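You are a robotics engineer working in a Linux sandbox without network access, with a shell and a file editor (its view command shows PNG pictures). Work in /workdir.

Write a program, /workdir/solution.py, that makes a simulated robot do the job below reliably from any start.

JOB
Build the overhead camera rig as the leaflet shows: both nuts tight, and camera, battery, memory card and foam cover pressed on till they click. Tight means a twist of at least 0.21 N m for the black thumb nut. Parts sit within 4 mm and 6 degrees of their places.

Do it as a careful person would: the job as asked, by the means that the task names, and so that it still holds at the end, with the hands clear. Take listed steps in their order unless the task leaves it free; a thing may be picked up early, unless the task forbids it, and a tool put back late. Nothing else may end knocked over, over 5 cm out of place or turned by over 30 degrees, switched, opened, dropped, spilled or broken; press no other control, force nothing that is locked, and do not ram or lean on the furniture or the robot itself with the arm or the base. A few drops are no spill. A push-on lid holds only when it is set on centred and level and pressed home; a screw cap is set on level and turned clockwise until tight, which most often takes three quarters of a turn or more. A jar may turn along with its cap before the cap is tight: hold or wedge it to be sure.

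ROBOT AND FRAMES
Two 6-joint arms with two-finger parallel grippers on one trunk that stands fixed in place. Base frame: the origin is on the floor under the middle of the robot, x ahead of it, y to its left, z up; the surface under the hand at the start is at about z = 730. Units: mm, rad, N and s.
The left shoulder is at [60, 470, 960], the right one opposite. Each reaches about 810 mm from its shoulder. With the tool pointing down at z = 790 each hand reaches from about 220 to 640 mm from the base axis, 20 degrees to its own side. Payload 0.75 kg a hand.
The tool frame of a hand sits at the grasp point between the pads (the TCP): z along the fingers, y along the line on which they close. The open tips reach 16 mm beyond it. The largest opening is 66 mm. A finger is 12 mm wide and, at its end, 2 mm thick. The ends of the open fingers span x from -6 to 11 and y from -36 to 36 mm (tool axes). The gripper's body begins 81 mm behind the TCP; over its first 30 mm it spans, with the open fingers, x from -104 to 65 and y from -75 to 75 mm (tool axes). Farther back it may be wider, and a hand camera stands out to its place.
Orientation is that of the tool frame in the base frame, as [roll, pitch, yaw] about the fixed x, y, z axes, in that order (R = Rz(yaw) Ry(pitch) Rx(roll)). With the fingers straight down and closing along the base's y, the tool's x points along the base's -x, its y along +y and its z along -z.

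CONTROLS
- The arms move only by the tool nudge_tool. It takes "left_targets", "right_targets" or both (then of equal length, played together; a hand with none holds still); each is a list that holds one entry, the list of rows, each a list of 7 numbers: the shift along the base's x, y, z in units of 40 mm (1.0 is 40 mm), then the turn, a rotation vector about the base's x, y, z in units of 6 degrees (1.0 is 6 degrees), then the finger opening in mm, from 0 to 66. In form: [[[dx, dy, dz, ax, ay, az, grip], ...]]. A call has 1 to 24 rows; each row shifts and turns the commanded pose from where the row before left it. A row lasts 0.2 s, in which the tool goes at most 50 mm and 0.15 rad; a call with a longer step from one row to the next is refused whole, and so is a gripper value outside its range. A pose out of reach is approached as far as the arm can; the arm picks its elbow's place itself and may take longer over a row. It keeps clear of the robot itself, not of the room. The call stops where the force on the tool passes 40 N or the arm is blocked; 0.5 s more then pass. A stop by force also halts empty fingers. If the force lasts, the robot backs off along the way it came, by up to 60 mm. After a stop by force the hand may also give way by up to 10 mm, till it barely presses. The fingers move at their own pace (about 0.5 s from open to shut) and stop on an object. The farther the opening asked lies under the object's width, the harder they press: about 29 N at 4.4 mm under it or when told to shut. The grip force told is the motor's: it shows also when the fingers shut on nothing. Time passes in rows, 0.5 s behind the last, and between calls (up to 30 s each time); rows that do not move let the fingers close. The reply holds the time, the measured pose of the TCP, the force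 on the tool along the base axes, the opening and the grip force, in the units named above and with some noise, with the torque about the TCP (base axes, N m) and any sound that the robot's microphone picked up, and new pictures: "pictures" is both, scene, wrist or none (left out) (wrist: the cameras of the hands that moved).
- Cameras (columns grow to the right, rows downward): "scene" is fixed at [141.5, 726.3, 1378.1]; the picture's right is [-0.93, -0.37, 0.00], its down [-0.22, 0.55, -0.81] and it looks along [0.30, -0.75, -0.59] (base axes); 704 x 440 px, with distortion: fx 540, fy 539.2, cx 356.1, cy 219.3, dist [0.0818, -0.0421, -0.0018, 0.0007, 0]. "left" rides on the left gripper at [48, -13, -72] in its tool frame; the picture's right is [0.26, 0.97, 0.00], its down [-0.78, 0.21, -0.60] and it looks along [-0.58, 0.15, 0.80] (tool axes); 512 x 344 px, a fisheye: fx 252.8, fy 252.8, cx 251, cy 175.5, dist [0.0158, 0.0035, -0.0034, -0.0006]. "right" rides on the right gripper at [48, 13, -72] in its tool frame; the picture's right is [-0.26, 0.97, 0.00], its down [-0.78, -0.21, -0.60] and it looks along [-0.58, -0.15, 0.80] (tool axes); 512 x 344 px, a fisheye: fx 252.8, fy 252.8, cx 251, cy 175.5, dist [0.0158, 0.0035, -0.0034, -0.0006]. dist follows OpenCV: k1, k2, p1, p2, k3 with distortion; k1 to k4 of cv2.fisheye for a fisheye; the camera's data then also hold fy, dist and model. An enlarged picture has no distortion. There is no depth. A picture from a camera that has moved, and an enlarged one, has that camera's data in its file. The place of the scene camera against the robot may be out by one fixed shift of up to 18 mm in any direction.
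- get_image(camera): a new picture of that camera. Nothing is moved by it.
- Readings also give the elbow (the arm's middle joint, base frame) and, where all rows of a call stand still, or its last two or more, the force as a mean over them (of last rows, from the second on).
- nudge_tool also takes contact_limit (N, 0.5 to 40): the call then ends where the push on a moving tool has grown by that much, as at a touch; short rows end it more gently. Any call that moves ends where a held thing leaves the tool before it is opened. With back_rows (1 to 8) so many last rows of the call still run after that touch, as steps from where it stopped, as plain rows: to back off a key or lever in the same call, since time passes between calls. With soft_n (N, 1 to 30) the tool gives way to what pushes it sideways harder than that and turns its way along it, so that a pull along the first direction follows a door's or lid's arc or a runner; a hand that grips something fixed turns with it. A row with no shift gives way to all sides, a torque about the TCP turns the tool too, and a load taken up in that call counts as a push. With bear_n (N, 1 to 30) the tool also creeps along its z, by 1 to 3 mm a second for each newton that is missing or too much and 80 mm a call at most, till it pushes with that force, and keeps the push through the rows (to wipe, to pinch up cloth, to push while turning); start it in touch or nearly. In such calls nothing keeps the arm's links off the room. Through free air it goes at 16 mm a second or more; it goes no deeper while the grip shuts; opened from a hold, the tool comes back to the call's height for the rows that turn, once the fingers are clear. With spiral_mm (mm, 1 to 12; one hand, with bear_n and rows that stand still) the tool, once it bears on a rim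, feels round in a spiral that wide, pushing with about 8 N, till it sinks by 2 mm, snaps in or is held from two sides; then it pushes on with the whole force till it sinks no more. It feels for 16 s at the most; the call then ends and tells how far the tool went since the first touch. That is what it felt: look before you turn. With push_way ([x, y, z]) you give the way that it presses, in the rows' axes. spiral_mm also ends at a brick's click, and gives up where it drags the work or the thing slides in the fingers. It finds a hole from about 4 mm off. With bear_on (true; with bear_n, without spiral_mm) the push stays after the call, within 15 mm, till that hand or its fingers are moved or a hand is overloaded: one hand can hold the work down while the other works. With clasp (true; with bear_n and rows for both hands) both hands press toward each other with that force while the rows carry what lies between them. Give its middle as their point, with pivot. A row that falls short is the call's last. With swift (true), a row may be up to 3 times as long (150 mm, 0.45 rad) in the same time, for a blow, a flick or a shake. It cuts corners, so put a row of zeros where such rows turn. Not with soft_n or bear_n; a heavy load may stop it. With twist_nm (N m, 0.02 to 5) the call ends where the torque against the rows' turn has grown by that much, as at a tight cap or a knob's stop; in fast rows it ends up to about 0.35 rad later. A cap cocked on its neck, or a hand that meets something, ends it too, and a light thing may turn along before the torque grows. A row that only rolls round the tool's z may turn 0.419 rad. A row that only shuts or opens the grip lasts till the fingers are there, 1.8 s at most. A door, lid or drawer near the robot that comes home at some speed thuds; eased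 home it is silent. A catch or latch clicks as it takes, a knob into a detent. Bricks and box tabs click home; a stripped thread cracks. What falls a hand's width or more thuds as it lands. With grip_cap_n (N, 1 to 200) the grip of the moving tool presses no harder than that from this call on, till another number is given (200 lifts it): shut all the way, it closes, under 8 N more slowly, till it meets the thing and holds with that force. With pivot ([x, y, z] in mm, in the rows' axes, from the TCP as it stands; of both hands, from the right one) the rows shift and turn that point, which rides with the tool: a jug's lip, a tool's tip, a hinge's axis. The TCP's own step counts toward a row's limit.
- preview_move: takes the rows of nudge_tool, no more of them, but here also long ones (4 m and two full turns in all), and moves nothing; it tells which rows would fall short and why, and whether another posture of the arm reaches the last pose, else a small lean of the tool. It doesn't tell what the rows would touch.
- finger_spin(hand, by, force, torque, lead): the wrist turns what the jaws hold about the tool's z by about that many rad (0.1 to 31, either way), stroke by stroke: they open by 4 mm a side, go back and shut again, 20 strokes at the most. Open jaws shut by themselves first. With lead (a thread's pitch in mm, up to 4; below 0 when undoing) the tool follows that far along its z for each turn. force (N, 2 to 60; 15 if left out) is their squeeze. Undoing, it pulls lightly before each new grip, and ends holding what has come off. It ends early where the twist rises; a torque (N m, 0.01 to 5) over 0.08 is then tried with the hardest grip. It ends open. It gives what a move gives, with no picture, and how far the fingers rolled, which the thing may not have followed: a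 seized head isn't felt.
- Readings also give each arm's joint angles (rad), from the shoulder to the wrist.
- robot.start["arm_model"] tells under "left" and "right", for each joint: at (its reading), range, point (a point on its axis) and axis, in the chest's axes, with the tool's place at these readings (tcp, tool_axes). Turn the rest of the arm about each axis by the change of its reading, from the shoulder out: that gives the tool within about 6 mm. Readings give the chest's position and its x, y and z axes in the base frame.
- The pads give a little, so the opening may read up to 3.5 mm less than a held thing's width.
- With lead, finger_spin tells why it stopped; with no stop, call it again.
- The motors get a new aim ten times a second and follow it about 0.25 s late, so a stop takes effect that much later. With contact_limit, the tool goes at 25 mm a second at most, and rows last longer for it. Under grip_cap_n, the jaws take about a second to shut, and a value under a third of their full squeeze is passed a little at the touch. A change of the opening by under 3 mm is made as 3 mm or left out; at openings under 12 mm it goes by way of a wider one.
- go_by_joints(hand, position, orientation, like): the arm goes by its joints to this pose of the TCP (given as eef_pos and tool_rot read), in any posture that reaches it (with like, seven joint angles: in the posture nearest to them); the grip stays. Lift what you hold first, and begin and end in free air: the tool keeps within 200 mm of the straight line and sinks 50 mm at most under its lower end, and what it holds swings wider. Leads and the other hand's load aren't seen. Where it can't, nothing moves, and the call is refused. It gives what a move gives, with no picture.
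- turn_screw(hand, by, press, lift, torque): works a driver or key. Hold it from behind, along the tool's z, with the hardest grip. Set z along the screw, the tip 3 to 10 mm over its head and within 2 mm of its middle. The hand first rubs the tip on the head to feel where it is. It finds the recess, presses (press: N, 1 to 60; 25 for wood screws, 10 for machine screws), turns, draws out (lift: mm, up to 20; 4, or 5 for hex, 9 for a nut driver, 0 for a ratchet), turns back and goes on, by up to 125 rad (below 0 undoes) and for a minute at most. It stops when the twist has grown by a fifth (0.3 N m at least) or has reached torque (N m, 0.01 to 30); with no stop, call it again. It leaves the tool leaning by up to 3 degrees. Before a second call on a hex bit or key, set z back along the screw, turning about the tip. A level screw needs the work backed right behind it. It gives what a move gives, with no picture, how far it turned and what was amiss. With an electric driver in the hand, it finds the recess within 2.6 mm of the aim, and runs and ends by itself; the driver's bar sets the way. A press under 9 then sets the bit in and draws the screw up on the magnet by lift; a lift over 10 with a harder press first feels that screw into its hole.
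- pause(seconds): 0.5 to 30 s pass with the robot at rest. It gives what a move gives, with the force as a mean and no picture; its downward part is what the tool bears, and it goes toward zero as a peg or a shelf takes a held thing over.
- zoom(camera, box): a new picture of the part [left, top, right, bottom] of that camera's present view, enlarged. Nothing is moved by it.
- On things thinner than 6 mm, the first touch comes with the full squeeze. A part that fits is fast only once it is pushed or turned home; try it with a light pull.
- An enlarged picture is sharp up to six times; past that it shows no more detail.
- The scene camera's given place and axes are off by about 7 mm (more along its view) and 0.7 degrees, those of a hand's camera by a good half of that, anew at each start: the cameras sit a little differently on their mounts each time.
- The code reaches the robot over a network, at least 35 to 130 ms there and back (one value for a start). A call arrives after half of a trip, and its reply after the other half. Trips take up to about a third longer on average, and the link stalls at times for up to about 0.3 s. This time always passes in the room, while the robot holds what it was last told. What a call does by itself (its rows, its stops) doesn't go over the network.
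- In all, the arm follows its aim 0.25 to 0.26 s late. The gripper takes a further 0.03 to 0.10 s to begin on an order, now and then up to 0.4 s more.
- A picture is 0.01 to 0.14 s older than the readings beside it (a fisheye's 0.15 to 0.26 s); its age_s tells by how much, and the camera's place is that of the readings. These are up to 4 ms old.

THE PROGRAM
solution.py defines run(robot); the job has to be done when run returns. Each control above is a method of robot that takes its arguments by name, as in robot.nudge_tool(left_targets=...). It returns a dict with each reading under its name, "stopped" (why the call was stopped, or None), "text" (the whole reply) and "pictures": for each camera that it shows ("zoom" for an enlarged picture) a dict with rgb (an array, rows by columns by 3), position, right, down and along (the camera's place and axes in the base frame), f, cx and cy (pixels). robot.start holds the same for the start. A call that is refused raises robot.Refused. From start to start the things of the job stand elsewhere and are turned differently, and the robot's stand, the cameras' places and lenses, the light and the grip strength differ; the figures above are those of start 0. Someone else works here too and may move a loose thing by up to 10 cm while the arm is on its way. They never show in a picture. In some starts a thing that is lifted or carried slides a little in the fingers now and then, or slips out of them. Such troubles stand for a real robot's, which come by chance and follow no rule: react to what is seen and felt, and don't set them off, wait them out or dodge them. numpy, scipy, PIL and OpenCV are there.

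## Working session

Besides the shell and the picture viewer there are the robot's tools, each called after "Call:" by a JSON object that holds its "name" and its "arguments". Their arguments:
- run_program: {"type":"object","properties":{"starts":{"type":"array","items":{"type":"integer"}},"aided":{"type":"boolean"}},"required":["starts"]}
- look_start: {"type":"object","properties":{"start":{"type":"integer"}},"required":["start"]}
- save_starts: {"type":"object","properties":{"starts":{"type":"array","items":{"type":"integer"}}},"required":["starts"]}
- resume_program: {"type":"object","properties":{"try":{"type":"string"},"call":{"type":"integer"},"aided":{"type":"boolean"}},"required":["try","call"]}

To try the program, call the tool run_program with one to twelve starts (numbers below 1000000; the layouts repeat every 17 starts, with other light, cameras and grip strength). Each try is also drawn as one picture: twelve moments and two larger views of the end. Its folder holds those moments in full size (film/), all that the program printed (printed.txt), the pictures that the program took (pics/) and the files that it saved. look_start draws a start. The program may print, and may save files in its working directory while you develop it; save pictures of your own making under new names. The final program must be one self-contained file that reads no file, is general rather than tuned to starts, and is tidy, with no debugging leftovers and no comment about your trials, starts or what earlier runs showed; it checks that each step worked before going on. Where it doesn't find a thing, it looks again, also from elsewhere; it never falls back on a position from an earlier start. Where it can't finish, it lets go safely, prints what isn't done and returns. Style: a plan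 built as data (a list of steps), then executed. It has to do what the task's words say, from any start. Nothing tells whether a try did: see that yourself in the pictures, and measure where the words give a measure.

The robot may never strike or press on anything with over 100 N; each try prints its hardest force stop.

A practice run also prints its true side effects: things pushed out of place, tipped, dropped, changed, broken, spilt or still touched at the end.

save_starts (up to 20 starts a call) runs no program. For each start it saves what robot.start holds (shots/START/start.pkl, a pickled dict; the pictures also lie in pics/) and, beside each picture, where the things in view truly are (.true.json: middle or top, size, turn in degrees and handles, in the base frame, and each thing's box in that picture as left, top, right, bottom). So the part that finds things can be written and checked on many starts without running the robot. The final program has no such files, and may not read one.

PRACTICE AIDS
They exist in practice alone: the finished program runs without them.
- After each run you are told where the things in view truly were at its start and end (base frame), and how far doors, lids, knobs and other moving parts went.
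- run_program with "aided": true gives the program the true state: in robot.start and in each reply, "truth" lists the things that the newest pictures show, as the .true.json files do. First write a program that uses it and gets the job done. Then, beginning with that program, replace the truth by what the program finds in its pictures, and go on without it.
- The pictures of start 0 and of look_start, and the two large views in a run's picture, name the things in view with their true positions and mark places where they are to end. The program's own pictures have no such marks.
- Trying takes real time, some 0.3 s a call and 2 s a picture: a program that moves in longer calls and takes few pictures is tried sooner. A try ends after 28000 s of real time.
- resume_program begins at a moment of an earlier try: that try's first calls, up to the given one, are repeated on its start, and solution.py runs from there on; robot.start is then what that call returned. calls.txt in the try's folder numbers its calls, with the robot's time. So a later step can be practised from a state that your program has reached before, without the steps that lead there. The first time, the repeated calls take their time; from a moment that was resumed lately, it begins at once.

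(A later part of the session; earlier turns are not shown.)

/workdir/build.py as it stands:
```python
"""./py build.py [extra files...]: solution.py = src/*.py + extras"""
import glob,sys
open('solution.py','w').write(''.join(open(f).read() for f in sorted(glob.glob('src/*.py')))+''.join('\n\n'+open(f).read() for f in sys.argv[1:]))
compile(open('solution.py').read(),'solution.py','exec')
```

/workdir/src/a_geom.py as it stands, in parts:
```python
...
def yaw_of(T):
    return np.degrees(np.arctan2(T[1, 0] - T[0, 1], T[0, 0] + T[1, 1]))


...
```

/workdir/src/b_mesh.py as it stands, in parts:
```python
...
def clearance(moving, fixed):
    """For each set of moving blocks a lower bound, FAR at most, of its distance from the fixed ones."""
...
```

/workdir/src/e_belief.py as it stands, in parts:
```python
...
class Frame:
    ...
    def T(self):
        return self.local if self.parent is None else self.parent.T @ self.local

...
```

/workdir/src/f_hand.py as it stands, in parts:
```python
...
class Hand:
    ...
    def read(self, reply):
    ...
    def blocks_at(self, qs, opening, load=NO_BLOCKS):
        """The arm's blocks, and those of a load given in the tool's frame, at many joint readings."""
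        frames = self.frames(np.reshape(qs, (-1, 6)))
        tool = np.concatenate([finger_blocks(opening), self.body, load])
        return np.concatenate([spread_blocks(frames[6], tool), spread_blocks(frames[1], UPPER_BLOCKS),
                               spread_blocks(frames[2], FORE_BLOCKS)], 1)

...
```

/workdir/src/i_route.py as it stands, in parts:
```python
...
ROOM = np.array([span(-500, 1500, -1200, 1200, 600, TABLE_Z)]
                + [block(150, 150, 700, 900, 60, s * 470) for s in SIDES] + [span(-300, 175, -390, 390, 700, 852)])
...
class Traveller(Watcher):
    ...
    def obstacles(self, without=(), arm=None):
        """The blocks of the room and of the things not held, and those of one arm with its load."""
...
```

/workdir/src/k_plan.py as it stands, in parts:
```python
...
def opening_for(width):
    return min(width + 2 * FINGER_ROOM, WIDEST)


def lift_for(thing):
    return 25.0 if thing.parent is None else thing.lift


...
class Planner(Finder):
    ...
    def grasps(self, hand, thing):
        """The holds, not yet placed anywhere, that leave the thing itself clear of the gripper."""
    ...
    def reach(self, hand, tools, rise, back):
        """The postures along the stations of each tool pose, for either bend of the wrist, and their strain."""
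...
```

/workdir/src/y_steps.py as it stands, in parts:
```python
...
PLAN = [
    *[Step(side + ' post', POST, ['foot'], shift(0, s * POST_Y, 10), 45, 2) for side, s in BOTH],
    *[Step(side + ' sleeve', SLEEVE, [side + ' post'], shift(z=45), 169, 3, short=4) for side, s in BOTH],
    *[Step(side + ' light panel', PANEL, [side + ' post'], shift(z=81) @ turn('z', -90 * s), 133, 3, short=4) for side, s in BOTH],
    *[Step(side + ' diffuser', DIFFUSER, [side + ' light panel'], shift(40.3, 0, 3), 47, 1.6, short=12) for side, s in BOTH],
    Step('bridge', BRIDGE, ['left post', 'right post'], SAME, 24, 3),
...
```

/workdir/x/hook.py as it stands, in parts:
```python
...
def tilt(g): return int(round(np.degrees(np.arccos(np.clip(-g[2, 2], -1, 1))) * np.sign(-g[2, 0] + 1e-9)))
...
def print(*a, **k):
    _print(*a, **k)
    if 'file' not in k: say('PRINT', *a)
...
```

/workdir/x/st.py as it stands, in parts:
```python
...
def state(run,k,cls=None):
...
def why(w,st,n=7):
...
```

```bash
cd /workdir && cat src/c_pic.py; cat x/hook.py x/st.py x/ed1.py | head -220
```

```text
# ---------------------------------------------------------------- fitting shapes to pictures

FAINT_EDGE, CHANCE_MATCH = 2.0, 0.2
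GAMMA = 2.2
DIRECTIONS = 8
# Ranges of hue and saturation (of 256) and of brightness (per cent of the picture's white).
COLOURS = {'blue': ((135, 175), (58, 300), (25, 200)), 'red': ((-14, 12), (90, 300), (12, 200)),
           'orange': ((5, 20), (180, 300), (20, 200)), 'yellow': ((23, 40), (180, 300), (25, 200)),
           'green': ((62, 122), (70, 300), (10, 200)), 'brown': ((10, 25), (85, 200), (20, 80)),
           'dark': ((-99, 300), (-99, 110), (-99, 60)), 'grey': ((-99, 300), (-99, 85), (-99, 75)),
           'pale': ((-99, 300), (-99, 150), (25, 200))}
NOISE = np.random.default_rng(0).standard_normal((1200, 6))

# A fitted pose, the share of its outline that lies on edges, the points of that outline and how well each does,
# and what the picture alone says of the pose: the information matrix and the gradient of its likelihood.
Fit = namedtuple('Fit', 'T score points matches information pull', defaults=(0.0, (), (), None, None))


def clearness(step):
    return step ** 2 / (step ** 2 + FAINT_EDGE ** 2)


def lengths_at(pixels):
    """How much of an outline's length each of its points stands for."""
    return np.minimum(KDTree(pixels).query(pixels, (2, 3))[0].mean(1), 30)


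class Picture:
    """An undistorted picture. Poses here are in the camera's frame: x right, y down, z along."""

    def __init__(self, data):
        self.rgb = np.ascontiguousarray(data['rgb'])
        self.f, self.middle = data['f'], np.array([data['cx'], data['cy']])
        self.size = np.array(self.rgb.shape[1::-1])
        self.tone = cv2.GaussianBlur(np.sqrt(self.rgb.astype(np.float32) + 12) * 16, (0, 0), 0.8)
        self.light = cv2.GaussianBlur((self.rgb / np.float32(255)) ** GAMMA, (0, 0), 0.7)
        self.screens = np.zeros((0, 3, 3))
        self.maps = None

    def project(self, points):
        return self.f * points[..., :2] / np.maximum(points[..., 2:], 1.0) + self.middle

    def rays(self, pixels):
        xy = (np.asarray(pixels, float) - self.middle) / self.f
        return np.concatenate([xy, np.ones_like(xy[..., :1])], -1)

    def inside(self, pixels, margin=3):
        return ((pixels > margin) & (pixels < self.size - 1 - margin)).all(-1)

    def sample(self, image, pixels):
        flat = pixels.reshape(len(pixels), -1, 2).astype(np.float32)
        values = cv2.remap(image, flat, None, cv2.INTER_LINEAR, borderMode=cv2.BORDER_REPLICATE)
        return values.reshape(pixels.shape[:-1] + image.shape[2:])

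    def tint(self, colour):
        """How well each pixel has the colour, from 0 to 1. Pale things count only where they show edges."""
        hsv = cv2.cvtColor(cv2.GaussianBlur(self.rgb, (0, 0), 1), cv2.COLOR_RGB2HSV_FULL).astype(np.float32)
        hsv[..., 0] = (hsv[..., 0] + 40) % 256 - 40
        hsv[..., 2] *= 100 / np.percentile(hsv[::4, ::4, 2], 93)
        low, high = np.float32(COLOURS[colour]).T
        tint = np.clip(0.5 + np.minimum(hsv - low, high - hsv) / np.float32((4, 30, 20)), 0, 1).min(2)
        if colour == 'pale':
            tint *= np.clip(cv2.morphologyEx(self.tone, cv2.MORPH_GRADIENT, np.ones((7, 7))).max(2) / 15 - 0.5, 0, 1)
        return tint

    def tab_bonus(self, kind, T):
        """What a pose gains if the picture is red where the part then has its red tab."""
        return 0.0 if kind.tab is None else 0.2 * self.sample(self.tint('red'), self.project(carry(T, [kind.tab])))[0]

    def cover(self, solids, grow=0):
        """The pixels that convex bodies, given by their corners, cover."""
        mask = np.zeros(self.size[::-1], np.uint8)
        for corners in np.clip(self.project(solids[solids[..., 2].max(1) > 5]), -3e4, 3e4).round().astype(np.int32):
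            cv2.fillConvexPoly(mask, cv2.convexHull(corners), 1)
        return cv2.dilate(mask, None, iterations=grow) > 0

    def outline(self, shape, T, most=500, screened=True):
        """Indices of the shape's edge points that show in the picture."""
        eye = inv(T)[:3, 3]
        facing = np.einsum('nij,nj->ni', shape.sides, unit(eye - shape.points))
        front = facing > 0
        edge = (front[:, 0] != front[:, 1]) | (shape.sharp & (facing.min(1) > 0.03))
        points = carry(T, shape.points)
        k = np.flatnonzero(edge & (points[:, 2] > 15) & self.inside(self.project(points)))
        if len(k) > 2 * most:
            k = k[np.linspace(0, len(k) - 1, 2 * most).astype(int)]
        k = k[~hidden(points[k], carry(T, shape.triangles))]
        if screened and len(self.screens):
            k = k[~hidden(points[k], self.screens, 1.5)]
        return k[np.linspace(0, len(k) - 1, min(most, len(k))).astype(int)]

    def shows(self, shape, T):
        """Whether enough of the shape's outline is in the picture and not behind the screens."""
        k = self.outline(shape, T, 100, screened=False)
        return len(k) >= 25 and hidden(carry(T, shape.points[k]), self.screens, 1.5).mean() < 0.75

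    def linearise(self, shape, T, k):
        """Pixels and normals of edge points, and how far they move across their edge as T moves."""
        P, along = carry(T, shape.points[k]), shape.tangent[k] @ T[:3, :3].T
        plane = np.cross(P, along)
        plane /= norm(plane[:, :2], 1)[:, None] + 1e-9
        pull = plane * (self.f / P[:, 2:])
        return self.project(P), plane[:, :2], np.c_[pull, np.cross(P - T[:3, 3], pull)]

    def profiles(self, pixels, normals, reach):
        """Across each edge, at whole pixels from -reach to reach: where an edge lies, and how clear it is."""
        steps = np.arange(-reach - 2, reach + 3)[None, :, None, None]
        aside = np.array([-2.0, 0, 2])[None, None, :, None]
        n = normals[:, None, None]
        light = self.sample(self.light, pixels[:, None, None] + steps * n + aside * n[..., ::-1] * (1, -1)).mean(2)
        tone = np.sqrt(255 * light ** (1 / GAMMA) + 12) * 16
        g = norm(light[:, 2:] - light[:, :-2], 2)
        left, mid, right = g[:, :-2], g[:, 1:-1], g[:, 2:]
        offset = np.arange(-reach, reach + 1) + np.clip(
            (right - left) / (2 * np.maximum(2 * mid - left - right, 1e-9)), -0.5, 0.5)
        step = norm(tone[:, 3:-1] - tone[:, 1:-3], 2) / 2
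        return offset, step * ((mid >= left) & (mid >= right))

    def edges_near(self, pixels, normals, reach):
        """For each point the offset of the likeliest edge within reach, and how clear it is (0 to 1)."""
        offset, step = self.profiles(pixels, normals, int(np.ceil(reach)))
        clear = clearness(step)
        best = np.argmax(clear * step ** 0.25 * np.exp(-(offset / reach) ** 2), 1)
        rows = np.arange(len(step))
        return offset[rows, best], clear[rows, best]

    def edge_maps(self):
        """At half size, for each direction: how near each pixel is to an edge of that direction."""
        if self.maps is None:
            small = cv2.resize(self.tone, None, fx=0.5, fy=0.5, interpolation=cv2.INTER_AREA)
            gx, gy = (cv2.Sobel(small, -1, *order, scale=1 / 8) for order in ((1, 0), (0, 1)))
            xx, xy, yy = (cv2.transform(p, np.ones((1, 3))) for p in (gx * gx, gx * gy, gy * gy))
            total = xx + yy
            self.maps = []
            for a in np.arange(DIRECTIONS) * np.pi / DIRECTIONS:
                step = (round(np.sin(a)), round(np.cos(a)))
                ridge = (total >= np.roll(total, step, (0, 1))) & (total >= np.roll(total, (-step[0], -step[1]), (0, 1)))
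                match = ((xx - yy) * np.float32(np.cos(2 * a)) + xy * np.float32(2 * np.sin(2 * a))) / (total + 2 * FAINT_EDGE ** 2)
                self.maps.append(cv2.GaussianBlur(cv2.dilate(np.maximum(match, 0) ** 2 * ridge, None), (0, 0), 0.8))
        return self.maps

    def slide(self, shape, T, reach, count=3):
        """The best few rough fits that T gives when its outline slides over the picture."""
        k = self.outline(shape, T, 130)
        if len(k) < 12:
            return []
        pixels, normals, _ = self.linearise(shape, T, k)
        way = np.round(np.arctan2(normals[:, 1], normals[:, 0]) / np.pi * DIRECTIONS).astype(int) % DIRECTIONS
        r, maps, lengths = int(reach / 2) + 1, self.edge_maps(), lengths_at(pixels)
        height, width = maps[0].shape
        total = np.zeros((2 * r + 1, 2 * r + 1), np.float32)
        for (u, v), i, share in zip(np.round(pixels / 2 - 0.25).astype(int), way, lengths / lengths.sum()):
            top, left = max(v - r, 0), max(u - r, 0)
            patch = maps[i][top:min(v + r + 1, height), left:min(u + r + 1, width)]
            total[top - v + r:top - v + r + patch.shape[0], left - u + r:left - u + r + patch.shape[1]] += share * patch
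        total -= 0.06 * (np.hypot(*np.mgrid[-r:r + 1, -r:r + 1]) / r) ** 2
        peaks = np.argwhere(total >= cv2.dilate(total, np.ones((5, 5), np.uint8)))
        points, fits = carry(T, shape.points[k]), []
        for v, u in peaks[np.argsort(-total[peaks[:, 0], peaks[:, 1]])[:count]]:
            move = shift(*np.array([u - r, v - r]) * 2 * points[:, 2].mean() / self.f)
            fits.append(Fit(move @ T, total[v, u], carry(move, points), np.full(len(k), total[v, u])))
        return fits

    def settle(self, shape, T, prior, spread, reach):
        """Improve T by random trials and then by least squares; spread is the covariance of the prior pose."""
        weight = np.linalg.inv(spread)
        k = self.outline(shape, T, 350)
        if len(k) < 12:
            return Fit(T)
        slack = max(1.0, shape.rough * self.f / carry(T, shape.points[k])[:, 2].mean() / 0.9)
        if reach > 3:
            pixels, normals, J = self.linearise(shape, T, k[::2])
            clear = clearness(self.profiles(pixels, normals, int(reach))[1])
            place = np.arange(-int(reach), int(reach) + 1)
            fine = np.arange(-2 * int(reach) - 6, 2 * int(reach) + 7) / 2
            start, mean = gap(prior, T), np.zeros(6)
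            cover = np.linalg.inv(weight + J.T @ J / len(J) / (reach / 3.5) ** 2)
            for blur in np.maximum((1.8, 1.4, 1.1, 0.9), 0.9 * slack):
                table = (clear[:, None, :] * np.exp(-0.5 * ((fine[:, None] - place) / blur) ** 2)).max(2)
                trials = mean + NOISE @ np.linalg.cholesky(cover).T
                trials[0] = mean
                index = np.clip(np.rint(2 * (trials @ J.T) - 2 * fine[0]), 0, len(fine) - 1).astype(np.intp)
                off = trials + start
                score = table.ravel()[index + np.arange(len(J)) * len(fine)].mean(1) - 0.004 * ((off @ weight) * off).sum(1)
                best = trials[np.argsort(-score)[:40]]
                mean, cover = best[:10].mean(0), 0.25 * cover + np.cov(best.T)
            T = moved(T, mean)
            k = self.outline(shape, T, 450)
            if len(k) < 12:
                return Fit(T)
        for near, tight in slack * np.array([(3, 1.5), (2.5, 1.0), (2, 0.7), (2, 0.6), (2, 0.5)]):
            pixels, normals, J = self.linearise(shape, T, k)
            offset, clear = self.edges_near(pixels, normals, near)
            start, d = gap(prior, T), np.zeros(6)
            for _ in range(3):
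                w = clear / (1 + ((offset - J @ d) / tight) ** 2) ** 2 * min(1.0, 120 / len(k)) / slack ** 2
                information = J.T @ (w[:, None] * J)
                d = np.linalg.solve(information + weight, J.T @ (w * offset) - weight @ start)
            T = moved(T, d)
        match = clear * np.exp(-0.5 * ((offset - J @ d) / 0.9 / slack) ** 2)
        return Fit(T, match.mean(), carry(T, shape.points[k]), match, information, J.T @ (w * (offset - J @ d)))

    def fit(self, shape, prior, spread):
        """The pose of the shape near prior that fits the picture best."""
        k = self.outline(shape, prior, 60)
        if len(k) < 8:
            return Fit(prior)
        J = self.linearise(shape, prior, k)[2]
        reach = float(np.clip(3 * np.sqrt(np.percentile(((J @ spread) * J).sum(1), 80)), 4, 150))
        starts = [fit.T for fit in self.slide(shape, prior, reach)] if reach > 7 else [prior]
        fits = [self.settle(shape, T, prior, spread, min(reach, 10)) for T in starts]
        weight = np.linalg.inv(spread)
        fit = max(fits, key=lambda fit: fit.score - 0.004 * gap(prior, fit.T) @ weight @ gap(prior, fit.T), default=Fit(prior))
        return self.polish(shape, fit, prior, spread) if reach > 12 else fit

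    def evidence(self, fit):
        """What speaks for a fit: the length of outline on edges beyond what chance would give, weighed by its score."""
        return lengths_at(self.project(fit.points)) @ (fit.matches - CHANCE_MATCH) * fit.score

    def polish(self, shape, fit, prior, spread):
        """Settle a fit again for as long as that makes it clearly better."""
        while True:
            again = self.settle(shape, fit.T, prior, spread, 8)
            if again.score < fit.score + 0.02:
                return fit
            fit = again


def spread_of(T, mm, degrees, about=None):
    """Covariance of a pose T that may be off by so much along and about its own axes."""
    R = T[:3, :3]
    A = np.zeros((6, 6))
    A[:3, :3], A[3:, 3:] = R * mm, R * np.radians(degrees)
    if about is not None:
        A[:3, 3:] = np.cross(A[3:, 3:].T, T[:3, 3] - about).T
    return A @ A.T
# dev harness: logging, overlays, state saving / resuming
import pickle, io, os, time, json, traceback, functools
np.set_printoptions(precision=2, suppress=True, linewidth=220)
OPT = json.load(open('/workdir/opt.json'))
_log = open('log.txt', 'w', buffering=1)
class D: calls = 0; shots = 0; t = 0.0; last = None; drawn = None; rows = []
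def say(*a): print('%6.1f #%d' % (D.t, D.calls), *a, file=_log)
def r1(v): return np.round(np.asarray(v, float), 1)
class Link:
    def __init__(s, robot): s.robot, s.Refused, s.start = robot, robot.Refused, robot.start
    def __getattr__(s, n):
        def f(**k):
            try: r = getattr(s.robot, n)(**k); D.calls += 1
            except s.Refused as e: say('  REFUSED', n, e); raise
            if 'time' in r:
                D.t = r['time']; D.last = r
                odd = [l for l in r['text'].splitlines() if not l.startswith(('time', 'left', 'right', 'chest', 'stopped', 'stops so far'))]
                if odd or r['stopped']: say('  REPLY', r['stopped'], odd)
                D.rows.append((D.calls, n, k, {a: b for a, b in r.items() if a not in ('text', 'pictures')}))
            return r
        return f
def flush_picture():
    if D.drawn is not None and D.drawn[1]:
        pic, items, name = D.drawn; im = np.ascontiguousarray((255 * (pic.rgb[..., ::-1] / 255.) ** 0.75).astype(np.uint8))
        for pts, ok in items:
            for u, v in pic.project(pts).round().astype(int):
                if 0 <= u < 512 and 0 <= v < 512: im[v, u] = (0, 255, 0) if ok else (255, 0, 255)
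        os.makedirs('o', exist_ok=True); cv2.imwrite('o/%s.jpg' % name, cv2.rotate(im, cv2.ROTATE_180), [1, 92])
    D.drawn = None
_snap, _sight, _fit = Watcher.snap, Watcher.sight, Picture.fit
def snap(self, hand, *a, **k):
    flush_picture(); p = _snap(self, hand, *a, **k); D.drawn = (p, [], '%04d%s' % (D.calls, hand.side[0])); p.call = D.calls
    D.rows.append((D.calls, 'view', hand.side, {t.name + str(i): inv(hand.camera.T) @ t.T for i, t in enumerate(self.things) if t.known}))
    return p
def fit(self, *a, **k): D.fit = _fit(self, *a, **k); return D.fit
def sight(self, hand, picture, thing, *a):
    before = inv(hand.camera.T) @ thing.T; D.fit = None; r = _sight(self, hand, picture, thing, *a)
    if D.fit is not None:
        g = gap(before, inv(hand.camera.T) @ thing.T if r else D.fit.T)
        if D.drawn and len(D.fit.points): D.drawn[1].append((D.fit.points, r))
        picture.notes = getattr(picture, 'notes', []) + ['%s%s %.2f (%.1f,%.1f)' % ('' if r else '!', thing.name, D.fit.score, norm(g[:3]), np.degrees(norm(g[3:])))]
    return r
Watcher.snap, Watcher.sight, Picture.fit = snap, sight, fit
def traced(cls, name, before=None, after=None):
    f = getattr(cls, name)
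    @functools.wraps(f)
    def g(self, *a, **k):
        if before: say(before(self, *a, **k))
        r = f(self, *a, **k)
        if after: say(after(self, r, *a, **k))
        return r
    setattr(cls, name, g)
def tilt(g): return int(round(np.degrees(np.arccos(np.clip(-g[2, 2], -1, 1))) * np.sign(-g[2, 0] + 1e-9)))
def hs(h): return '%s tilt %d at %s w%d cost %.1f' % (h.hand.side, tilt(h.grasp), r1(h.grasp[:3, 3]), h.width, h.cost)
def notes(self, r, hand, *a, **k): return '    look %s ' % hand.side[0] + '; '.join(getattr(D.drawn[0], 'notes', []))
traced(Watcher, 'look', after=notes)
traced(Handler, 'inspect', after=notes)
traced(Robot, 'drive', after=lambda s, r, h, q: '    drive %s %d err %s' % (h.side[0], len(q), r1(gap(h.frames(q[-1])[-1], h.T)[:3])))
traced(Fitter, 'twist', after=lambda s, r, seat, hold, height, a, b, testing: '   twist %s h %.1f %d..%d/%d borne %.2f grip %.1f %.1f' % ('TEST' * bool(testing), height, a, r[0], b, r[1], seat.hand.opening, seat.hand.squeeze))
traced(Planner, 'turning_hold', after=lambda s, r, t, *a: '  turning %s swing %s' % (hs(r), s.swing(r, t)))
traced(Robot, 'go', after=lambda s, r, h, q: '    go %s q4 %.2f err %s dq %s' % (h.side[0], q[4], r1(gap(h.frames(q)[-1], h.T)[:3]), h.q - q))
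traced(Finder, 'take_bearings', after=notes)
traced(Finder, 'scan', after=lambda s, r, hand, *a, **k: '  scan %s missing %s' % (hand.side, [t.name for t in s.things if not t.known]))
for n in ('pick', 'set_down', 'hand_over'): traced(Handler, n, before=lambda s, t, *h, n=n: '  %s %s at %s: %s' % (n, t.name, r1(t.T[:3, 3]), ' -> '.join(map(hs, h))))
traced(Handler, 'lay_aside', before=lambda s, h: '  lay_aside %s' % h.holds.name)
traced(Fitter, 'insert', before=lambda s, st, t, h: '  insert %s' % hs(h))
traced(Handler, 'shut', after=lambda s, r, h, t: '    shut %.1f (w %d) force %.1f' % (h.opening, h.hold.width, D.last[h.side + '_grip_force']))
traced(Robot, 'glide', after=lambda s, r, goals, *a, **k: '    glide ' + ' '.join('%s err %s F %s' % (h.side[0], r1(gap(g, h.T) * [1, 1, 1, 57, 57, 57]), r1(h.force)) for h, g in goals.items()))
traced(Robot, 'lead', after=lambda s, r, h, q, g, *a, **k: '    lead%d z %.1f err %s F %s M %s' % (len(g), g[-1][2, 3], r1(gap(g[-1], h.T) * [1, 1, 1, 57, 57, 57]), r1(h.force), h.moment))
traced(Fitter, 'slide_in', before=lambda s, seat: '   slide from %.1f error %s' % (seat.height, np.round(seat.error(), 2)), after=lambda s, r, seat: '   slid %s to %.1f error %s' % (r, seat.height, np.round(seat.error(), 2)))
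traced(Fitter, 'seen_height', after=lambda s, r, t, b, p, l: '   seen height %s off %s %s' % (r and r1(r), r1(gap(p, t.T) * [1, 1, 1, 57, 57, 57]), '; '.join(getattr(D.drawn[0], 'notes', []))))
traced(Fitter, 'lowest', after=lambda s, r, *a: '   lowest %s' % r)
_ch = Handler.check_hold
def check_hold(self, hand, eye=None):
    before = hand.holds.local; D.scores = []
    try: return _ch(self, hand, eye)
    finally:
        if D.drawn and D.scores:
            f = max(D.scores, key=lambda f: f.score)
            if len(f.points): D.drawn[1].append((f.points, f.score > GOOD_FIT))
        say('    hold', hand.side[0], 'open %.1f' % hand.opening, ' '.join('%.2f' % f.score for f in D.scores), 'moved', r1(gap(before, hand.holds.local)[3:] * 57), r1(gap(inv(before), inv(hand.holds.local))[:3]))
Handler.check_hold = check_hold
_match = Watcher.match
def match(self, *a):
    f = _match(self, *a)
    if f is not None and hasattr(D, 'scores'): D.scores.append(f)
    return f
Watcher.match = match
traced(Fitter, 'press_home', after=lambda s, r, seat: '   pressed %s to %.1f error %s' % (r, seat.height, np.round(seat.error(), 2)))
_learn = Hand.learn
def learn(self, before):
    lag = nearest(solve(self.shoulder, self.aim), self.q) - self.q
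    t = self.holds
    D.rows.append((D.calls, 'lag', self.side, dict(kind=t and NAMES[id(t.kind)], q=self.q, before=before, lag=lag, way=self.way, bias=self.bias, force=self.force, point=None if t is None else t.centre)))
    _learn(self, before)
Hand.learn = learn
_play = Robot.play
def play(self, aims, hold=0, **k):
    _play(self, aims, hold, **k)
    if hold == 3 and all(aims.values()):
        for h in aims: say('    push F', r1(h.force), 'M', h.moment, 'at', r1(h.T[:3, 3]))
Robot.play = play
_judge = Finder.judge
def judge(self, hand, picture, thing, guesses):
    r = _judge(self, hand, picture, thing, guesses)
    if r and r[0][0] > 0.3:
        say('    judge', thing.name, 'wide' if guesses[0][1] is None else 'close', ' '.join('%.2f/%.2f' % (w, f.score) for w, T, f in r[:3]), np.round(carry(hand.camera.T @ r[0][2].T, thing.kind.shape.centre)))
        if D.drawn and len(r[0][2].points): D.drawn[1].append((r[0][2].points, r[0][0] > SURE_FIT))
    return r
Finder.judge = judge
traced(Fitter, 'watch', after=lambda s, r, seat, eye: '   watch h %.1f error %s' % (seat.height - seat.step.depth, np.round(seat.error(), 2)))
NAMES = {id(v): k for k, v in list(globals().items()) if isinstance(v, (Kind, type)) and k[0].isupper()}
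class Saver(pickle.Pickler):
    def persistent_id(s, o):
        if isinstance(o, Link): return 'link'
        if isinstance(o, Kind): return NAMES[id(o)]
    def reducer_override(s, o):
        if isinstance(o, type) and id(o) in NAMES and o.__module__ == Kind.__module__: return eval, (NAMES[id(o)],)
        return NotImplemented
def save(rig, k):
    os.makedirs('state', exist_ok=True); Saver(open('state/%02d.pkl' % k, 'wb')).dump((rig, k, D.calls, D.t))
    pickle.dump(D.rows, open('rows.pkl', 'wb'))
def restore(path, link):
    class U(pickle.Unpickler):
        def persistent_load(s, p): return link if p == 'link' else globals()[p]
        def find_class(s, m, n): return (lambda name: globals()[name]) if n == 'eval' else super().find_class(m, n)
    return U(open(path, 'rb')).load()
_print = print
def print(*a, **k):
    _print(*a, **k)
    if 'file' not in k: say('PRINT', *a)
def run(robot):
    link = Link(robot); first = -2
    if robot.start['time'] > 0:
        rig, first, D.calls, D.t = restore('/workdir/' + OPT['resume'], link); first -= 2
        if 'fix' in globals(): fix(rig)
    else: rig = Fitter(link)
    k = first - 1
    try:
        for k in range(first, OPT.get('until', len(PLAN) + 2) - 2):
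            save(rig, k + 2); say('STEP', k + 2, PLAN[k].name if k >= 0 else ('survey', 'foot')[k], 'cpu %.0f' % time.process_time())
            if k + 2 in OPT.get('skip', []): continue
            carry_out(rig, *([rig.survey], [rig.draw_foot])[k] if k < 0 else (rig.tighten if PLAN[k].finish == 'screw' else rig.mount, PLAN[k]))
        save(rig, min(k + 3, 98)); say('END', k + 3)
        if k + 1 == len(PLAN): carry_out(rig, rig.withdraw)
    except Exception:
        say(traceback.format_exc()[-900:]); _print(traceback.format_exc()[-200:]); save(rig, 99)
    try:
        if 'extra' in globals(): extra(rig)
    except Exception:
        say(traceback.format_exc()[-900:])
    flush_picture(); pickle.dump(D.rows, open('rows.pkl', 'wb'))
    for t in rig.things: open('belief.txt', 'a').write('%s %s %s %.1f %.1f\n' % (t.name, t.known, r1(t.centre), yaw_of(t.T), lean_of(t.T)))
    for t in []: say('  belief', t.name, t.known, r1(t.centre), round(yaw_of(t.T), 1), round(lean_of(t.T), 1))
"""state(run,k): a saved rig, offline; ideal harness"""
exec(open('x/ideal.py').read().split("if __name__=='__main__':\n  for a in sys.argv[1:]:\n    w=ideal")[0])
def state(run,k,cls=None):
    class U(pickle.Unpickler):
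        def persistent_load(s,p): return None if p=='link' else G[p]
        def find_class(s,m,n): return (lambda name:G[name]) if n=='eval' else super().find_class(m,n)
    d=run if '/' in str(run) else glob.glob('runs/%03d_*'%run)[0]
    w=U(open('%s/state/%02d.pkl'%(d,k),'rb')).load()[0]
    for t in w.things: t.shape=t.kind.shape
    for h in w.hands: h.__dict__.setdefault('blind',False); h.__dict__.setdefault('bearings',2); h.senses=np.array([-h.sign,1,1,-h.sign,1,-h.sign])
    w.__class__=cls or Ideal; w.notes=[]; w.rows=0; w.bad=[]
    return w
def hs(H,n=7): return ' '.join('%s/%d/%.1f'%(','.join('%d'%round(x) for x in np.r_[h.grasp[1:3,3],np.degrees(np.arctan2(h.grasp[1,1],h.grasp[0,1]))]),tilt(h.grasp),h.cost) for h in sorted(H,key=lambda h:h.cost)[:n])+' (%d)'%len(H)
def why(w,st,n=7):
    seat=shift(z=st.short)@footing(w.bases(st))@st.place
    for t in [t for t in w.things if t.kind is st.kind and not t.built]:
        print(st.name,'at',t.T[:3,3],round(yaw_of(t.T)),'seat',seat[:3,3],'near',[(u.name,(u.centre-t.centre)[:2].round()) for u in w.things if u is not t and norm(u.centre-t.centre)<110])
        for hand in w.hands:
            g=w.grasps(hand,t)
            print(' ',hand.side,'firsts',hs(w.placed(g,t,t.T,lift_for(t)),n))
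            print(' ',hand.side,'lasts ',hs(w.placed(g,t,seat,st.depth+HOVER-st.short),n))
import re
def sub(path, old, new, count=1):
    s=open(path).read()
    assert s.count(old)>=1, (path, old)
    assert count!=1 or s.count(old)==1, ('many', path, old)
    open(path,'w').write(s.replace(old,new))
def method(path, name, new):
    """replace a method or function by name"""
    s=open(path).read()
    m=re.search(r'^( *)def %s\(.*?(?=^\1(?:def |@)|^class |^# ---|^def |^[A-Z_]+ = |\Z)'%name, s, re.S|re.M)
    assert m,(path,name)
    tail=m.group(0)[len(m.group(0).rstrip('\n')):]
    open(path,'w').write(s[:m.start()]+new.strip('\n')+tail+s[m.end():])
```

```bash
cd /workdir && ./py build.py && cat > x/t_w115.py <<'E'
exec(open('x/st.py').read())
import time
w=state('runs/046_start115',10)
st=PLAN[8]
for t in w.things: print(t.name,t.known,t.built,np.round(t.centre),round(yaw_of(t.T)))
why(w,st,10)
for h in w.hands: print(h.side,np.round(np.degrees(h.errors[:6]),1),h.errors[12:])
E
./py x/t_w115.py; grep -n "STEP 10" -A25 runs/046_start115/log.txt | cut -c1-220; cat x/ideal.py | head -80
```

```text
board True False [445. -77. 736.] -1
bridge True False [355. -77. 769.] 0
foot True True [521. -69. 768.] -8
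camera True False [ 483. -486.  757.] 27
right light panel True True [ 503. -202.  855.] 82
left light panel True True [541.  63. 856.] -97
lens True False [ 498. -333.  774.] 97
right sleeve True True [ 500. -218.  812.] -8
left sleeve True True [543.  80. 814.] -8
foam cover True False [ 330. -481.  746.] -1
nut True False [ 315. -347.  750.] -1
nut True False [ 403. -298.  750.] -1
post rack True False [576. 211. 756.] -1
left post True True [543.  80. 858.] -8
right post True True [ 501. -218.  856.] -8
diffuser rack True False [353. 250. 754.] -1
left diffuser True True [538.  39. 865.] -97
right diffuser True True [ 507. -177.  864.] 82
tray True False [ 571. -367.  751.] 0
microphone True False [ 572. -317.  783.] 0
memory card True False [ 571. -367.  766.] -1
battery True False [ 571. -417.  770.] 0
bridge at [354.77 -77.16 756.4 ] 0 seat [523.44 -69.36 939.94] near [('board', array([90., -0.]))]
  left firsts  (0)
  left lasts   (0)
  right firsts  (0)
  right lasts  -3,8,180/23/0.2 -4,12,180/30/0.5 -3,12,180/23/0.6 -2,8,180/15/0.7 -7,14,180/38/1.0 -5,15,180/30/1.0 -4,7,0/-23/1.0 -4,15,180/23/1.1 -2,12,180/15/1.2 -7,11,0/-23/1.3 (16)
left [-0.9  0.4  0.2 -0.5 -0.6 -6.7] [4.94 0.08 2.98]
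right [-0.3  0.2  0.9 -3.2  1.2  3.1] [-3.5   4.7   2.12]
532: 580.9 #481 STEP 10 bridge cpu 62
533- 580.9 #481 PRINT trouble: no way is seen to bring the bridge to its place
534- 580.9 #481 PRINT trouble: no way is seen to bring the bridge to its place
535- 580.9 #481 PRINT trouble: no way is seen to bring the bridge to its place
536- 580.9 #481 PRINT trouble: no way is seen to bring the bridge to its place
537- 580.9 #481 PRINT trouble: no way is seen to bring the bridge to its place
538- 580.9 #481 PRINT trouble: no way is seen to bring the bridge to its place
539- 580.9 #481 PRINT trouble: no way is seen to bring the bridge to its place
540- 580.9 #481 PRINT trouble: no way is seen to bring the bridge to its place
541- 580.9 #481 PRINT trouble: no way is seen to bring the bridge to its place
542- 580.9 #481 Traceback (most recent call last):
543-  File "solution.py", line 2504, in run
544-    carry_out(rig, *([rig.survey], [rig.draw_foot])[k] if k < 0 else (rig.tighten if PLAN[k].finish == 'screw' else rig.mount, PLAN[k]))
545-    ~~~~~~~~~^^^^^^^^^^^^^^^^^^^^^^^^^^^^^^^^^^^^^^^^^^^^^^^^^^^^^^^^^^^^^^^^^^^^^^^^^^^^^^^^^^^^^^^^^^^^^^^^^^^^^^^^^^^^^^^^^^^^^^^^^^^
546-  File "solution.py", line 2345, in carry_out
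547-    raise Lost('the trouble does not end')
548-<run_path>.Lost: the trouble does not end
549-
"""ideal.py S ... : the whole plan on a perfect robot (planning and routing only)"""
exec(open('x/t7.py').read().split("if __name__")[0])
class Ideal(Fitter):
    def play(s,*a,**k): pass
    def drive(s,h,qs):
        n=sum(map(singular,qs))
        if n: s.note('S%d'%n)
        h.q=qs[-1]; h.opening=h.opening if h.holds else h.grip; s.rows+=len(qs)
    def glide(s,goals,pace=15,free=True):
        for h,g in goals.items(): h.q=h.line(g,pace)[-1]
    def lead(s,h,start,goals,pace=8,**k):
        for g in goals: h.q=h.line(g,pace)[-1]
        return h.q
    def set_grip(s,h,o,rows=2): h.grip=h.opening=o
    def shut(s,h,t): h.grip=h.hold.width-8; h.opening=h.hold.width
    def inspect(s,*a,**k): pass
    def look(s,h,things,*a,**k): return [True]*len(things)
    def check_hold(s,h,e=None): return True
    def check_seat(s,st,t,p,l): t.name=st.name; t.built=True; s.built[st.name]=t; t.put(t.parent,t.T,.5,.5)
    def press_home(s,seat): return True
    def twist(s,seat,hold,height,a,b,testing):
        s.stroke(seat,hold,height,[a,b],8,3); s.turned=getattr(s,'turned',0)+a-b
        return b,(0.4 if s.turned>2000 else 0.1)
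    def turning_hold(s,t,*a):
        s.turned=0; h=super().turning_hold(t,*a)
        if h is not NO_HOLD: s.note('%s%d swing%d/%d'%(h.hand.side[0],tilt(h.grasp),*s.swing(h,t)))
        return h
    def slide_in(s,seat): s.lead(seat.hand,0,[seat.tool(seat.step.short)]); return True
    def route(s,h,g):
        t=time.process_time(); r=super().route(h,g); t=time.process_time()-t
        if r is None or t>2: s.note('ROUTE%s(%.0fs)'%('-FAIL' if r is None else '',t)); s.bad.append((h.side,h.q,g))
        return r
    def note(s,x): s.notes.append(x)
    def pick(s,t,h): s.note('%s%d'%(h.hand.side[0],tilt(h.grasp))); super().pick(t,h)
    def set_down(s,t,h): s.note('_'); super().set_down(t,h)
    def hand_over(s,t,g,h): s.note('~%s%d'%(h.hand.side[0],tilt(h.grasp))); super().hand_over(t,g,h)
    def insert(s,st,t,h): s.note('c%.1f'%h.cost); super().insert(st,t,h)
    def post_watch(s,*a):
        e=super().post_watch(*a)
        if e is None: s.note('NOEYE')
        return e
def ideal(n):
    w=world(n,Ideal); w.notes=[]; w.rows=0; w.bad=[]; return w
if __name__=='__main__':
  for a in sys.argv[1:]:
    w=ideal(int(a)); out=[]; t0=time.process_time(); G['print']=lambda *a: w.note('['+' '.join(map(str,a[1:]))[:40]+']')
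    try:
        x0=w.foot.T[:2,3]; carry_out(w,w.draw_foot); out.append('foot %s->%s'%(x0.round(),w.foot.T[:2,3].round())+''.join(w.notes))
        for st in PLAN:
            w.notes=[]; out.append(''.join(x[0] for x in st.name.split())+':'); carry_out(w,w.tighten if st.finish=="screw" else w.mount,st); out[-1]+=' '.join(w.notes)
    except (Lost,AttributeError) as e: out[-1]+=" ".join(w.notes[:9])+" LOST"
    del G['print']; print(a,'cpu %.0fs rows %d'%(time.process_time()-t0,w.rows),' | '.join(out),flush=True)
```

```bash
cd /workdir && cat > x/t_w115.py <<'E'
exec(open('x/st.py').read())
import time
w=state('runs/046_start115',10)
t=w.bridge
print(t.T.round(2), lift_for(t))
fixed=w.obstacles([t])
names=['ROOM%d'%i for i in range(len(ROOM))]+['RB%d'%i for i in range(3)]+[u.name for u in w.things if u.known and u is not t for b in u.kind.blocks]
for hand in w.hands:
    g=w.grasps(hand,t)
    print(hand.side,len(g))
    for h in g:
        tool=t.T@h.grasp
        cost,qs=w.reach(hand,tool,25,h.back)
        for b in (0,1):
            if np.isfinite(cost[b]):
                blocks=hand.blocks_at(qs[b],opening_for(h.width))
                c=[(min(clearance(blocks[:,:8],fixed[k:k+1]).min(),(clearance(blocks[:,8:],fixed[k:k+1])/2-1).min()),names[k],k) for k in range(len(fixed))]
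                c.sort()
                print('  ',tilt(h.grasp),np.round(h.grasp[:3,3]),np.round(h.grasp[0,1]),b,'cost %.1f'%cost[b],[(round(a,1),n,k) for a,n,k in c[:2]], round(clearance(blocks[:,:8],fixed).min(),1), np.round([clearance(blocks[:,j:j+1],fixed).min() for j in range(8,16)]))
E
./py x/t_w115.py | cut -c1-200 | head -70
```

```text
[[  1.     0.     0.   354.77]
 [ -0.     1.    -0.   -77.16]
 [ -0.     0.     1.   756.4 ]
 [  0.     0.     0.     1.  ]] 25.0
left 110
   8 [-29.  -2.   8.] 1.0 0 cost 0.8 [(np.float32(-3.2), 'board', 8), (np.float32(5.3), 'board', 7)] -3.2 [30. 30. 30. 30. 30. 30. 29. 30.]
   15 [-29.  -2.   8.] 1.0 0 cost 0.3 [(np.float32(-3.7), 'board', 8), (np.float32(4.6), 'board', 7)] -3.7 [30. 30. 30. 30. 30. 30. 30. 30.]
   23 [-29.  -1.   8.] 1.0 0 cost 0.3 [(np.float32(-4.1), 'board', 8), (np.float32(4.0), 'board', 7)] -4.1 [30. 30. 30. 30. 30. 30. 30. 30.]
   23 [-29.  -1.   8.] 1.0 1 cost 0.6 [(np.float32(-4.1), 'board', 8), (np.float32(4.0), 'board', 7)] -4.1 [30. 30. 30. 30. 30. 30. 30. 30.]
   -23 [-29.   0.   7.] -1.0 0 cost 0.3 [(np.float32(-3.8), 'board', 8), (np.float32(6.1), 'board', 7)] -3.8 [30. 30. 30. 30. 30. 30. 30. 30.]
   -23 [-29.   0.   7.] -1.0 1 cost 0.6 [(np.float32(-3.8), 'board', 8), (np.float32(6.1), 'board', 7)] -3.8 [30. 30. 30. 30. 30. 30. 30. 30.]
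   -15 [-29.  -0.   8.] -1.0 0 cost 0.3 [(np.float32(-3.4), 'board', 8), (np.float32(6.0), 'board', 7)] -3.4 [30. 30. 30. 30. 30. 30. 30. 30.]
   -8 [-29.  -1.   8.] -1.0 0 cost 0.8 [(np.float32(-3.1), 'board', 8), (np.float32(6.1), 'board', 7)] -3.1 [30. 30. 30. 30. 30. 30. 30. 30.]
   8 [-29.  -3.  12.] 1.0 0 cost 0.8 [(np.float32(-2.1), 'board', 8), (np.float32(9.4), 'board', 7)] -2.1 [30. 30. 30. 30. 30. 30. 30. 30.]
   15 [-29.  -2.  12.] 1.0 0 cost 0.3 [(np.float32(-2.5), 'board', 8), (np.float32(8.7), 'board', 7)] -2.5 [30. 30. 30. 30. 30. 30. 30. 30.]
   23 [-29.  -1.  12.] 1.0 0 cost 0.3 [(np.float32(-3.0), 'board', 8), (np.float32(8.0), 'board', 7)] -3.0 [30. 30. 30. 30. 30. 30. 30. 30.]
   23 [-29.  -1.  12.] 1.0 1 cost 0.6 [(np.float32(-3.0), 'board', 8), (np.float32(8.0), 'board', 7)] -3.0 [30. 30. 30. 30. 30. 30. 30. 30.]
   30 [-29.   0.  12.] 1.0 0 cost 0.3 [(np.float32(-3.4), 'board', 8), (np.float32(7.6), 'board', 7)] -3.4 [30. 30. 30. 30. 30. 30. 30. 30.]
   30 [-29.   0.  12.] 1.0 1 cost 0.5 [(np.float32(-3.4), 'board', 8), (np.float32(7.6), 'board', 7)] -3.4 [30. 30. 30. 30. 30. 30. 30. 30.]
   38 [-29.   1.  11.] 1.0 0 cost 0.4 [(np.float32(-3.9), 'board', 8), (np.float32(7.3), 'board', 7)] -3.9 [30. 30. 30. 30. 30. 30. 30. 30.]
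   38 [-29.   1.  11.] 1.0 1 cost 0.5 [(np.float32(-3.9), 'board', 8), (np.float32(7.3), 'board', 7)] -3.9 [30. 30. 30. 30. 30. 30. 30. 30.]
   -30 [-29.   4.  10.] -1.0 0 cost 0.3 [(np.float32(-3.1), 'board', 8), (np.float32(9.5), 'board', 7)] -3.1 [30. 30. 30. 30. 30. 30. 30. 30.]
   -30 [-29.   4.  10.] -1.0 1 cost 0.5 [(np.float32(-3.1), 'board', 8), (np.float32(9.5), 'board', 7)] -3.1 [30. 30. 30. 30. 30. 30. 30. 30.]
   -23 [-29.   3.  11.] -1.0 0 cost 0.3 [(np.float32(-2.7), 'board', 8), (np.float32(9.5), 'board', 7)] -2.7 [30. 30. 30. 30. 30. 30. 30. 30.]
   -23 [-29.   3.  11.] -1.0 1 cost 0.6 [(np.float32(-2.7), 'board', 8), (np.float32(9.5), 'board', 7)] -2.7 [30. 30. 30. 30. 30. 30. 30. 30.]
   -15 [-29.   2.  11.] -1.0 0 cost 0.3 [(np.float32(-2.4), 'board', 8), (np.float32(9.6), 'board', 7)] -2.4 [30. 30. 30. 30. 30. 30. 30. 30.]
   -8 [-29.   1.  12.] -1.0 0 cost 0.7 [(np.float32(-2.0), 'board', 8), (np.float32(9.9), 'board', 7)] -2.0 [30. 30. 30. 30. 30. 30. 30. 30.]
   8 [-29.  -3.  15.] 1.0 0 cost 0.8 [(np.float32(-1.3), 'board', 8), (np.float32(12.5), 'board', 7)] -1.3 [30. 30. 30. 30. 30. 30. 30. 30.]
   15 [-29.  -2.  15.] 1.0 0 cost 0.3 [(np.float32(-1.7), 'board', 8), (np.float32(11.7), 'board', 7)] -1.7 [30. 30. 30. 30. 30. 30. 30. 30.]
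   23 [-29.  -0.  15.] 1.0 0 cost 0.3 [(np.float32(-2.1), 'board', 8), (np.float32(11.1), 'board', 7)] -2.1 [30. 30. 30. 30. 30. 30. 30. 30.]
   23 [-29.  -0.  15.] 1.0 1 cost 0.6 [(np.float32(-2.1), 'board', 8), (np.float32(11.1), 'board', 7)] -2.1 [30. 30. 30. 30. 30. 30. 30. 30.]
   30 [-29.   1.  15.] 1.0 0 cost 0.3 [(np.float32(-2.6), 'board', 8), (np.float32(10.5), 'board', 7)] -2.6 [30. 30. 30. 30. 30. 30. 30. 30.]
   30 [-29.   1.  15.] 1.0 1 cost 0.4 [(np.float32(-2.6), 'board', 8), (np.float32(10.5), 'board', 7)] -2.6 [30. 30. 30. 30. 30. 30. 30. 30.]
   38 [-29.   3.  14.] 1.0 0 cost 0.4 [(np.float32(-3.0), 'board', 8), (np.float32(10.1), 'board', 7)] -3.0 [30. 30. 30. 30. 30. 30. 30. 30.]
   38 [-29.   3.  14.] 1.0 1 cost 0.5 [(np.float32(-3.0), 'board', 8), (np.float32(10.1), 'board', 7)] -3.0 [30. 30. 30. 30. 30. 30. 30. 30.]
   -30 [-29.   6.  12.] -1.0 0 cost 0.3 [(np.float32(-2.2), 'board', 8), (np.float32(11.8), 'board', 7)] -2.2 [30. 30. 30. 30. 30. 30. 30. 30.]
   -30 [-29.   6.  12.] -1.0 1 cost 0.4 [(np.float32(-2.2), 'board', 8), (np.float32(11.8), 'board', 7)] -2.2 [30. 30. 30. 30. 30. 30. 30. 30.]
   -23 [-29.   5.  13.] -1.0 0 cost 0.2 [(np.float32(-2.0), 'board', 8), (np.float32(12.0), 'board', 7)] -2.0 [30. 30. 30. 30. 30. 30. 30. 30.]
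   -23 [-29.   5.  13.] -1.0 1 cost 0.6 [(np.float32(-2.0), 'board', 8), (np.float32(12.0), 'board', 7)] -2.0 [30. 30. 30. 30. 30. 30. 30. 30.]
   -15 [-29.   3.  14.] -1.0 0 cost 0.3 [(np.float32(-1.6), 'board', 8), (np.float32(12.4), 'board', 7)] -1.6 [30. 30. 30. 30. 30. 30. 30. 30.]
   -8 [-29.   2.  15.] -1.0 0 cost 0.6 [(np.float32(-1.2), 'board', 8), (np.float32(12.8), 'board', 7)] -1.2 [30. 30. 30. 30. 30. 30. 30. 30.]
right 110
   -23 [-29.  -4.   7.] 1.0 0 cost 0.4 [(np.float32(-4.0), 'board', 8), (np.float32(6.2), 'board', 7)] -4.0 [30. 30. 30. 30. 30. 30. 30. 30.]
   -23 [-29.  -4.   7.] 1.0 1 cost 0.4 [(np.float32(-4.0), 'board', 8), (np.float32(6.2), 'board', 7)] -4.0 [30. 30. 30. 30. 30. 30. 30. 30.]
   -15 [-29.  -4.   8.] 1.0 0 cost 0.2 [(np.float32(-3.6), 'board', 8), (np.float32(6.0), 'board', 7)] -3.6 [30. 30. 30. 30. 30. 30. 30. 30.]
   -15 [-29.  -4.   8.] 1.0 1 cost 0.4 [(np.float32(-3.6), 'board', 8), (np.float32(6.0), 'board', 7)] -3.6 [30. 30. 30. 30. 30. 30. 30. 30.]
   -8 [-29.  -3.   8.] 1.0 0 cost 0.2 [(np.float32(-3.3), 'board', 8), (np.float32(6.1), 'board', 7)] -3.3 [30. 30. 30. 30. 30. 30. 30. 30.]
   -8 [-29.  -3.   8.] 1.0 1 cost 0.7 [(np.float32(-3.3), 'board', 8), (np.float32(6.1), 'board', 7)] -3.3 [30. 30. 30. 30. 30. 30. 30. 30.]
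   0 [-29.  -3.   8.] 1.0 0 cost 0.1 [(np.float32(-2.9), 'board', 8), (np.float32(6.3), 'board', 7)] -2.9 [30. 30. 30. 30. 30. 30. 30. 30.]
   8 [-29.  -2.   8.] 1.0 0 cost 0.1 [(np.float32(-3.2), 'board', 8), (np.float32(5.3), 'board', 7)] -3.2 [30. 30. 30. 30. 30. 30. 30. 30.]
   15 [-29.  -2.   8.] 1.0 0 cost 0.1 [(np.float32(-3.7), 'board', 8), (np.float32(4.6), 'board', 7)] -3.7 [30. 30. 30. 30. 30. 30. 30. 30.]
   23 [-29.  -1.   8.] 1.0 0 cost 0.2 [(np.float32(-4.1), 'board', 8), (np.float32(4.0), 'board', 7)] -4.1 [30. 30. 30. 30. 30. 30. 30. 30.]
   -23 [-29.   0.   7.] -1.0 0 cost 0.2 [(np.float32(-3.8), 'board', 8), (np.float32(6.1), 'board', 7)] -3.8 [30. 30. 30. 30. 30. 30. 30. 30.]
   -15 [-29.  -0.   8.] -1.0 0 cost 0.1 [(np.float32(-3.4), 'board', 8), (np.float32(6.0), 'board', 7)] -3.4 [30. 30. 30. 30. 30. 30. 30. 30.]
   -8 [-29.  -1.   8.] -1.0 0 cost 0.1 [(np.float32(-3.1), 'board', 8), (np.float32(6.1), 'board', 7)] -3.1 [30. 30. 30. 30. 30. 30. 30. 30.]
   0 [-29.  -1.   8.] -1.0 0 cost 0.1 [(np.float32(-3.0), 'board', 8), (np.float32(6.3), 'board', 7)] -3.0 [30. 30. 30. 30. 30. 30. 30. 30.]
   8 [-29.  -2.   8.] -1.0 0 cost 0.2 [(np.float32(-3.5), 'board', 8), (np.float32(5.3), 'board', 7)] -3.5 [30. 30. 30. 30. 30. 30. 30. 30.]
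   8 [-29.  -2.   8.] -1.0 1 cost 0.7 [(np.float32(-3.5), 'board', 8), (np.float32(5.3), 'board', 7)] -3.5 [30. 30. 30. 30. 30. 30. 30. 30.]
   15 [-29.  -2.   8.] -1.0 0 cost 0.2 [(np.float32(-3.9), 'board', 8), (np.float32(4.5), 'board', 7)] -3.9 [30. 30. 30. 30. 30. 30. 30. 30.]
   15 [-29.  -2.   8.] -1.0 1 cost 0.4 [(np.float32(-3.9), 'board', 8), (np.float32(4.5), 'board', 7)] -3.9 [30. 30. 30. 30. 30. 30. 30. 30.]
   23 [-29.  -3.   8.] -1.0 0 cost 0.4 [(np.float32(-4.4), 'board', 8), (np.float32(4.0), 'board', 7)] -4.4 [30. 30. 30. 30. 30. 30. 30. 30.]
   23 [-29.  -3.   8.] -1.0 1 cost 0.4 [(np.float32(-4.4), 'board', 8), (np.float32(4.0), 'board', 7)] -4.4 [30. 30. 30. 30. 30. 30. 30. 30.]
   -23 [-29.  -7.  11.] 1.0 0 cost 0.4 [(np.float32(-2.9), 'board', 8), (np.float32(9.5), 'board', 7)] -2.9 [30. 30. 30. 30. 30. 30. 30. 30.]
   -23 [-29.  -7.  11.] 1.0 1 cost 0.4 [(np.float32(-2.9), 'board', 8), (np.float32(9.5), 'board', 7)] -2.9 [30. 30. 30. 30. 30. 30. 30. 30.]
   -15 [-29.  -6.  11.] 1.0 0 cost 0.2 [(np.float32(-2.6), 'board', 8), (np.float32(9.6), 'board', 7)] -2.6 [30. 30. 30. 30. 30. 30. 30. 30.]
   -15 [-29.  -6.  11.] 1.0 1 cost 0.4 [(np.float32(-2.6), 'board', 8), (np.float32(9.6), 'board', 7)] -2.6 [30. 30. 30. 30. 30. 30. 30. 30.]
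   -8 [-29.  -5.  12.] 1.0 0 cost 0.2 [(np.float32(-2.2), 'board', 8), (np.float32(9.9), 'board', 7)] -2.2 [30. 30. 30. 30. 30. 30. 30. 30.]
   -8 [-29.  -5.  12.] 1.0 1 cost 0.7 [(np.float32(-2.2), 'board', 8), (np.float32(9.9), 'board', 7)] -2.2 [30. 30. 30. 30. 30. 30. 30. 30.]
   0 [-29.  -4.  12.] 1.0 0 cost 0.1 [(np.float32(-1.9), 'board', 8), (np.float32(10.3), 'board', 7)] -1.9 [30. 30. 30. 30. 30. 30. 30. 30.]
   8 [-29.  -3.  12.] 1.0 0 cost 0.1 [(np.float32(-2.1), 'board', 8), (np.float32(9.4), 'board', 7)] -2.1 [30. 30. 30. 30. 30. 30. 30. 30.]
```

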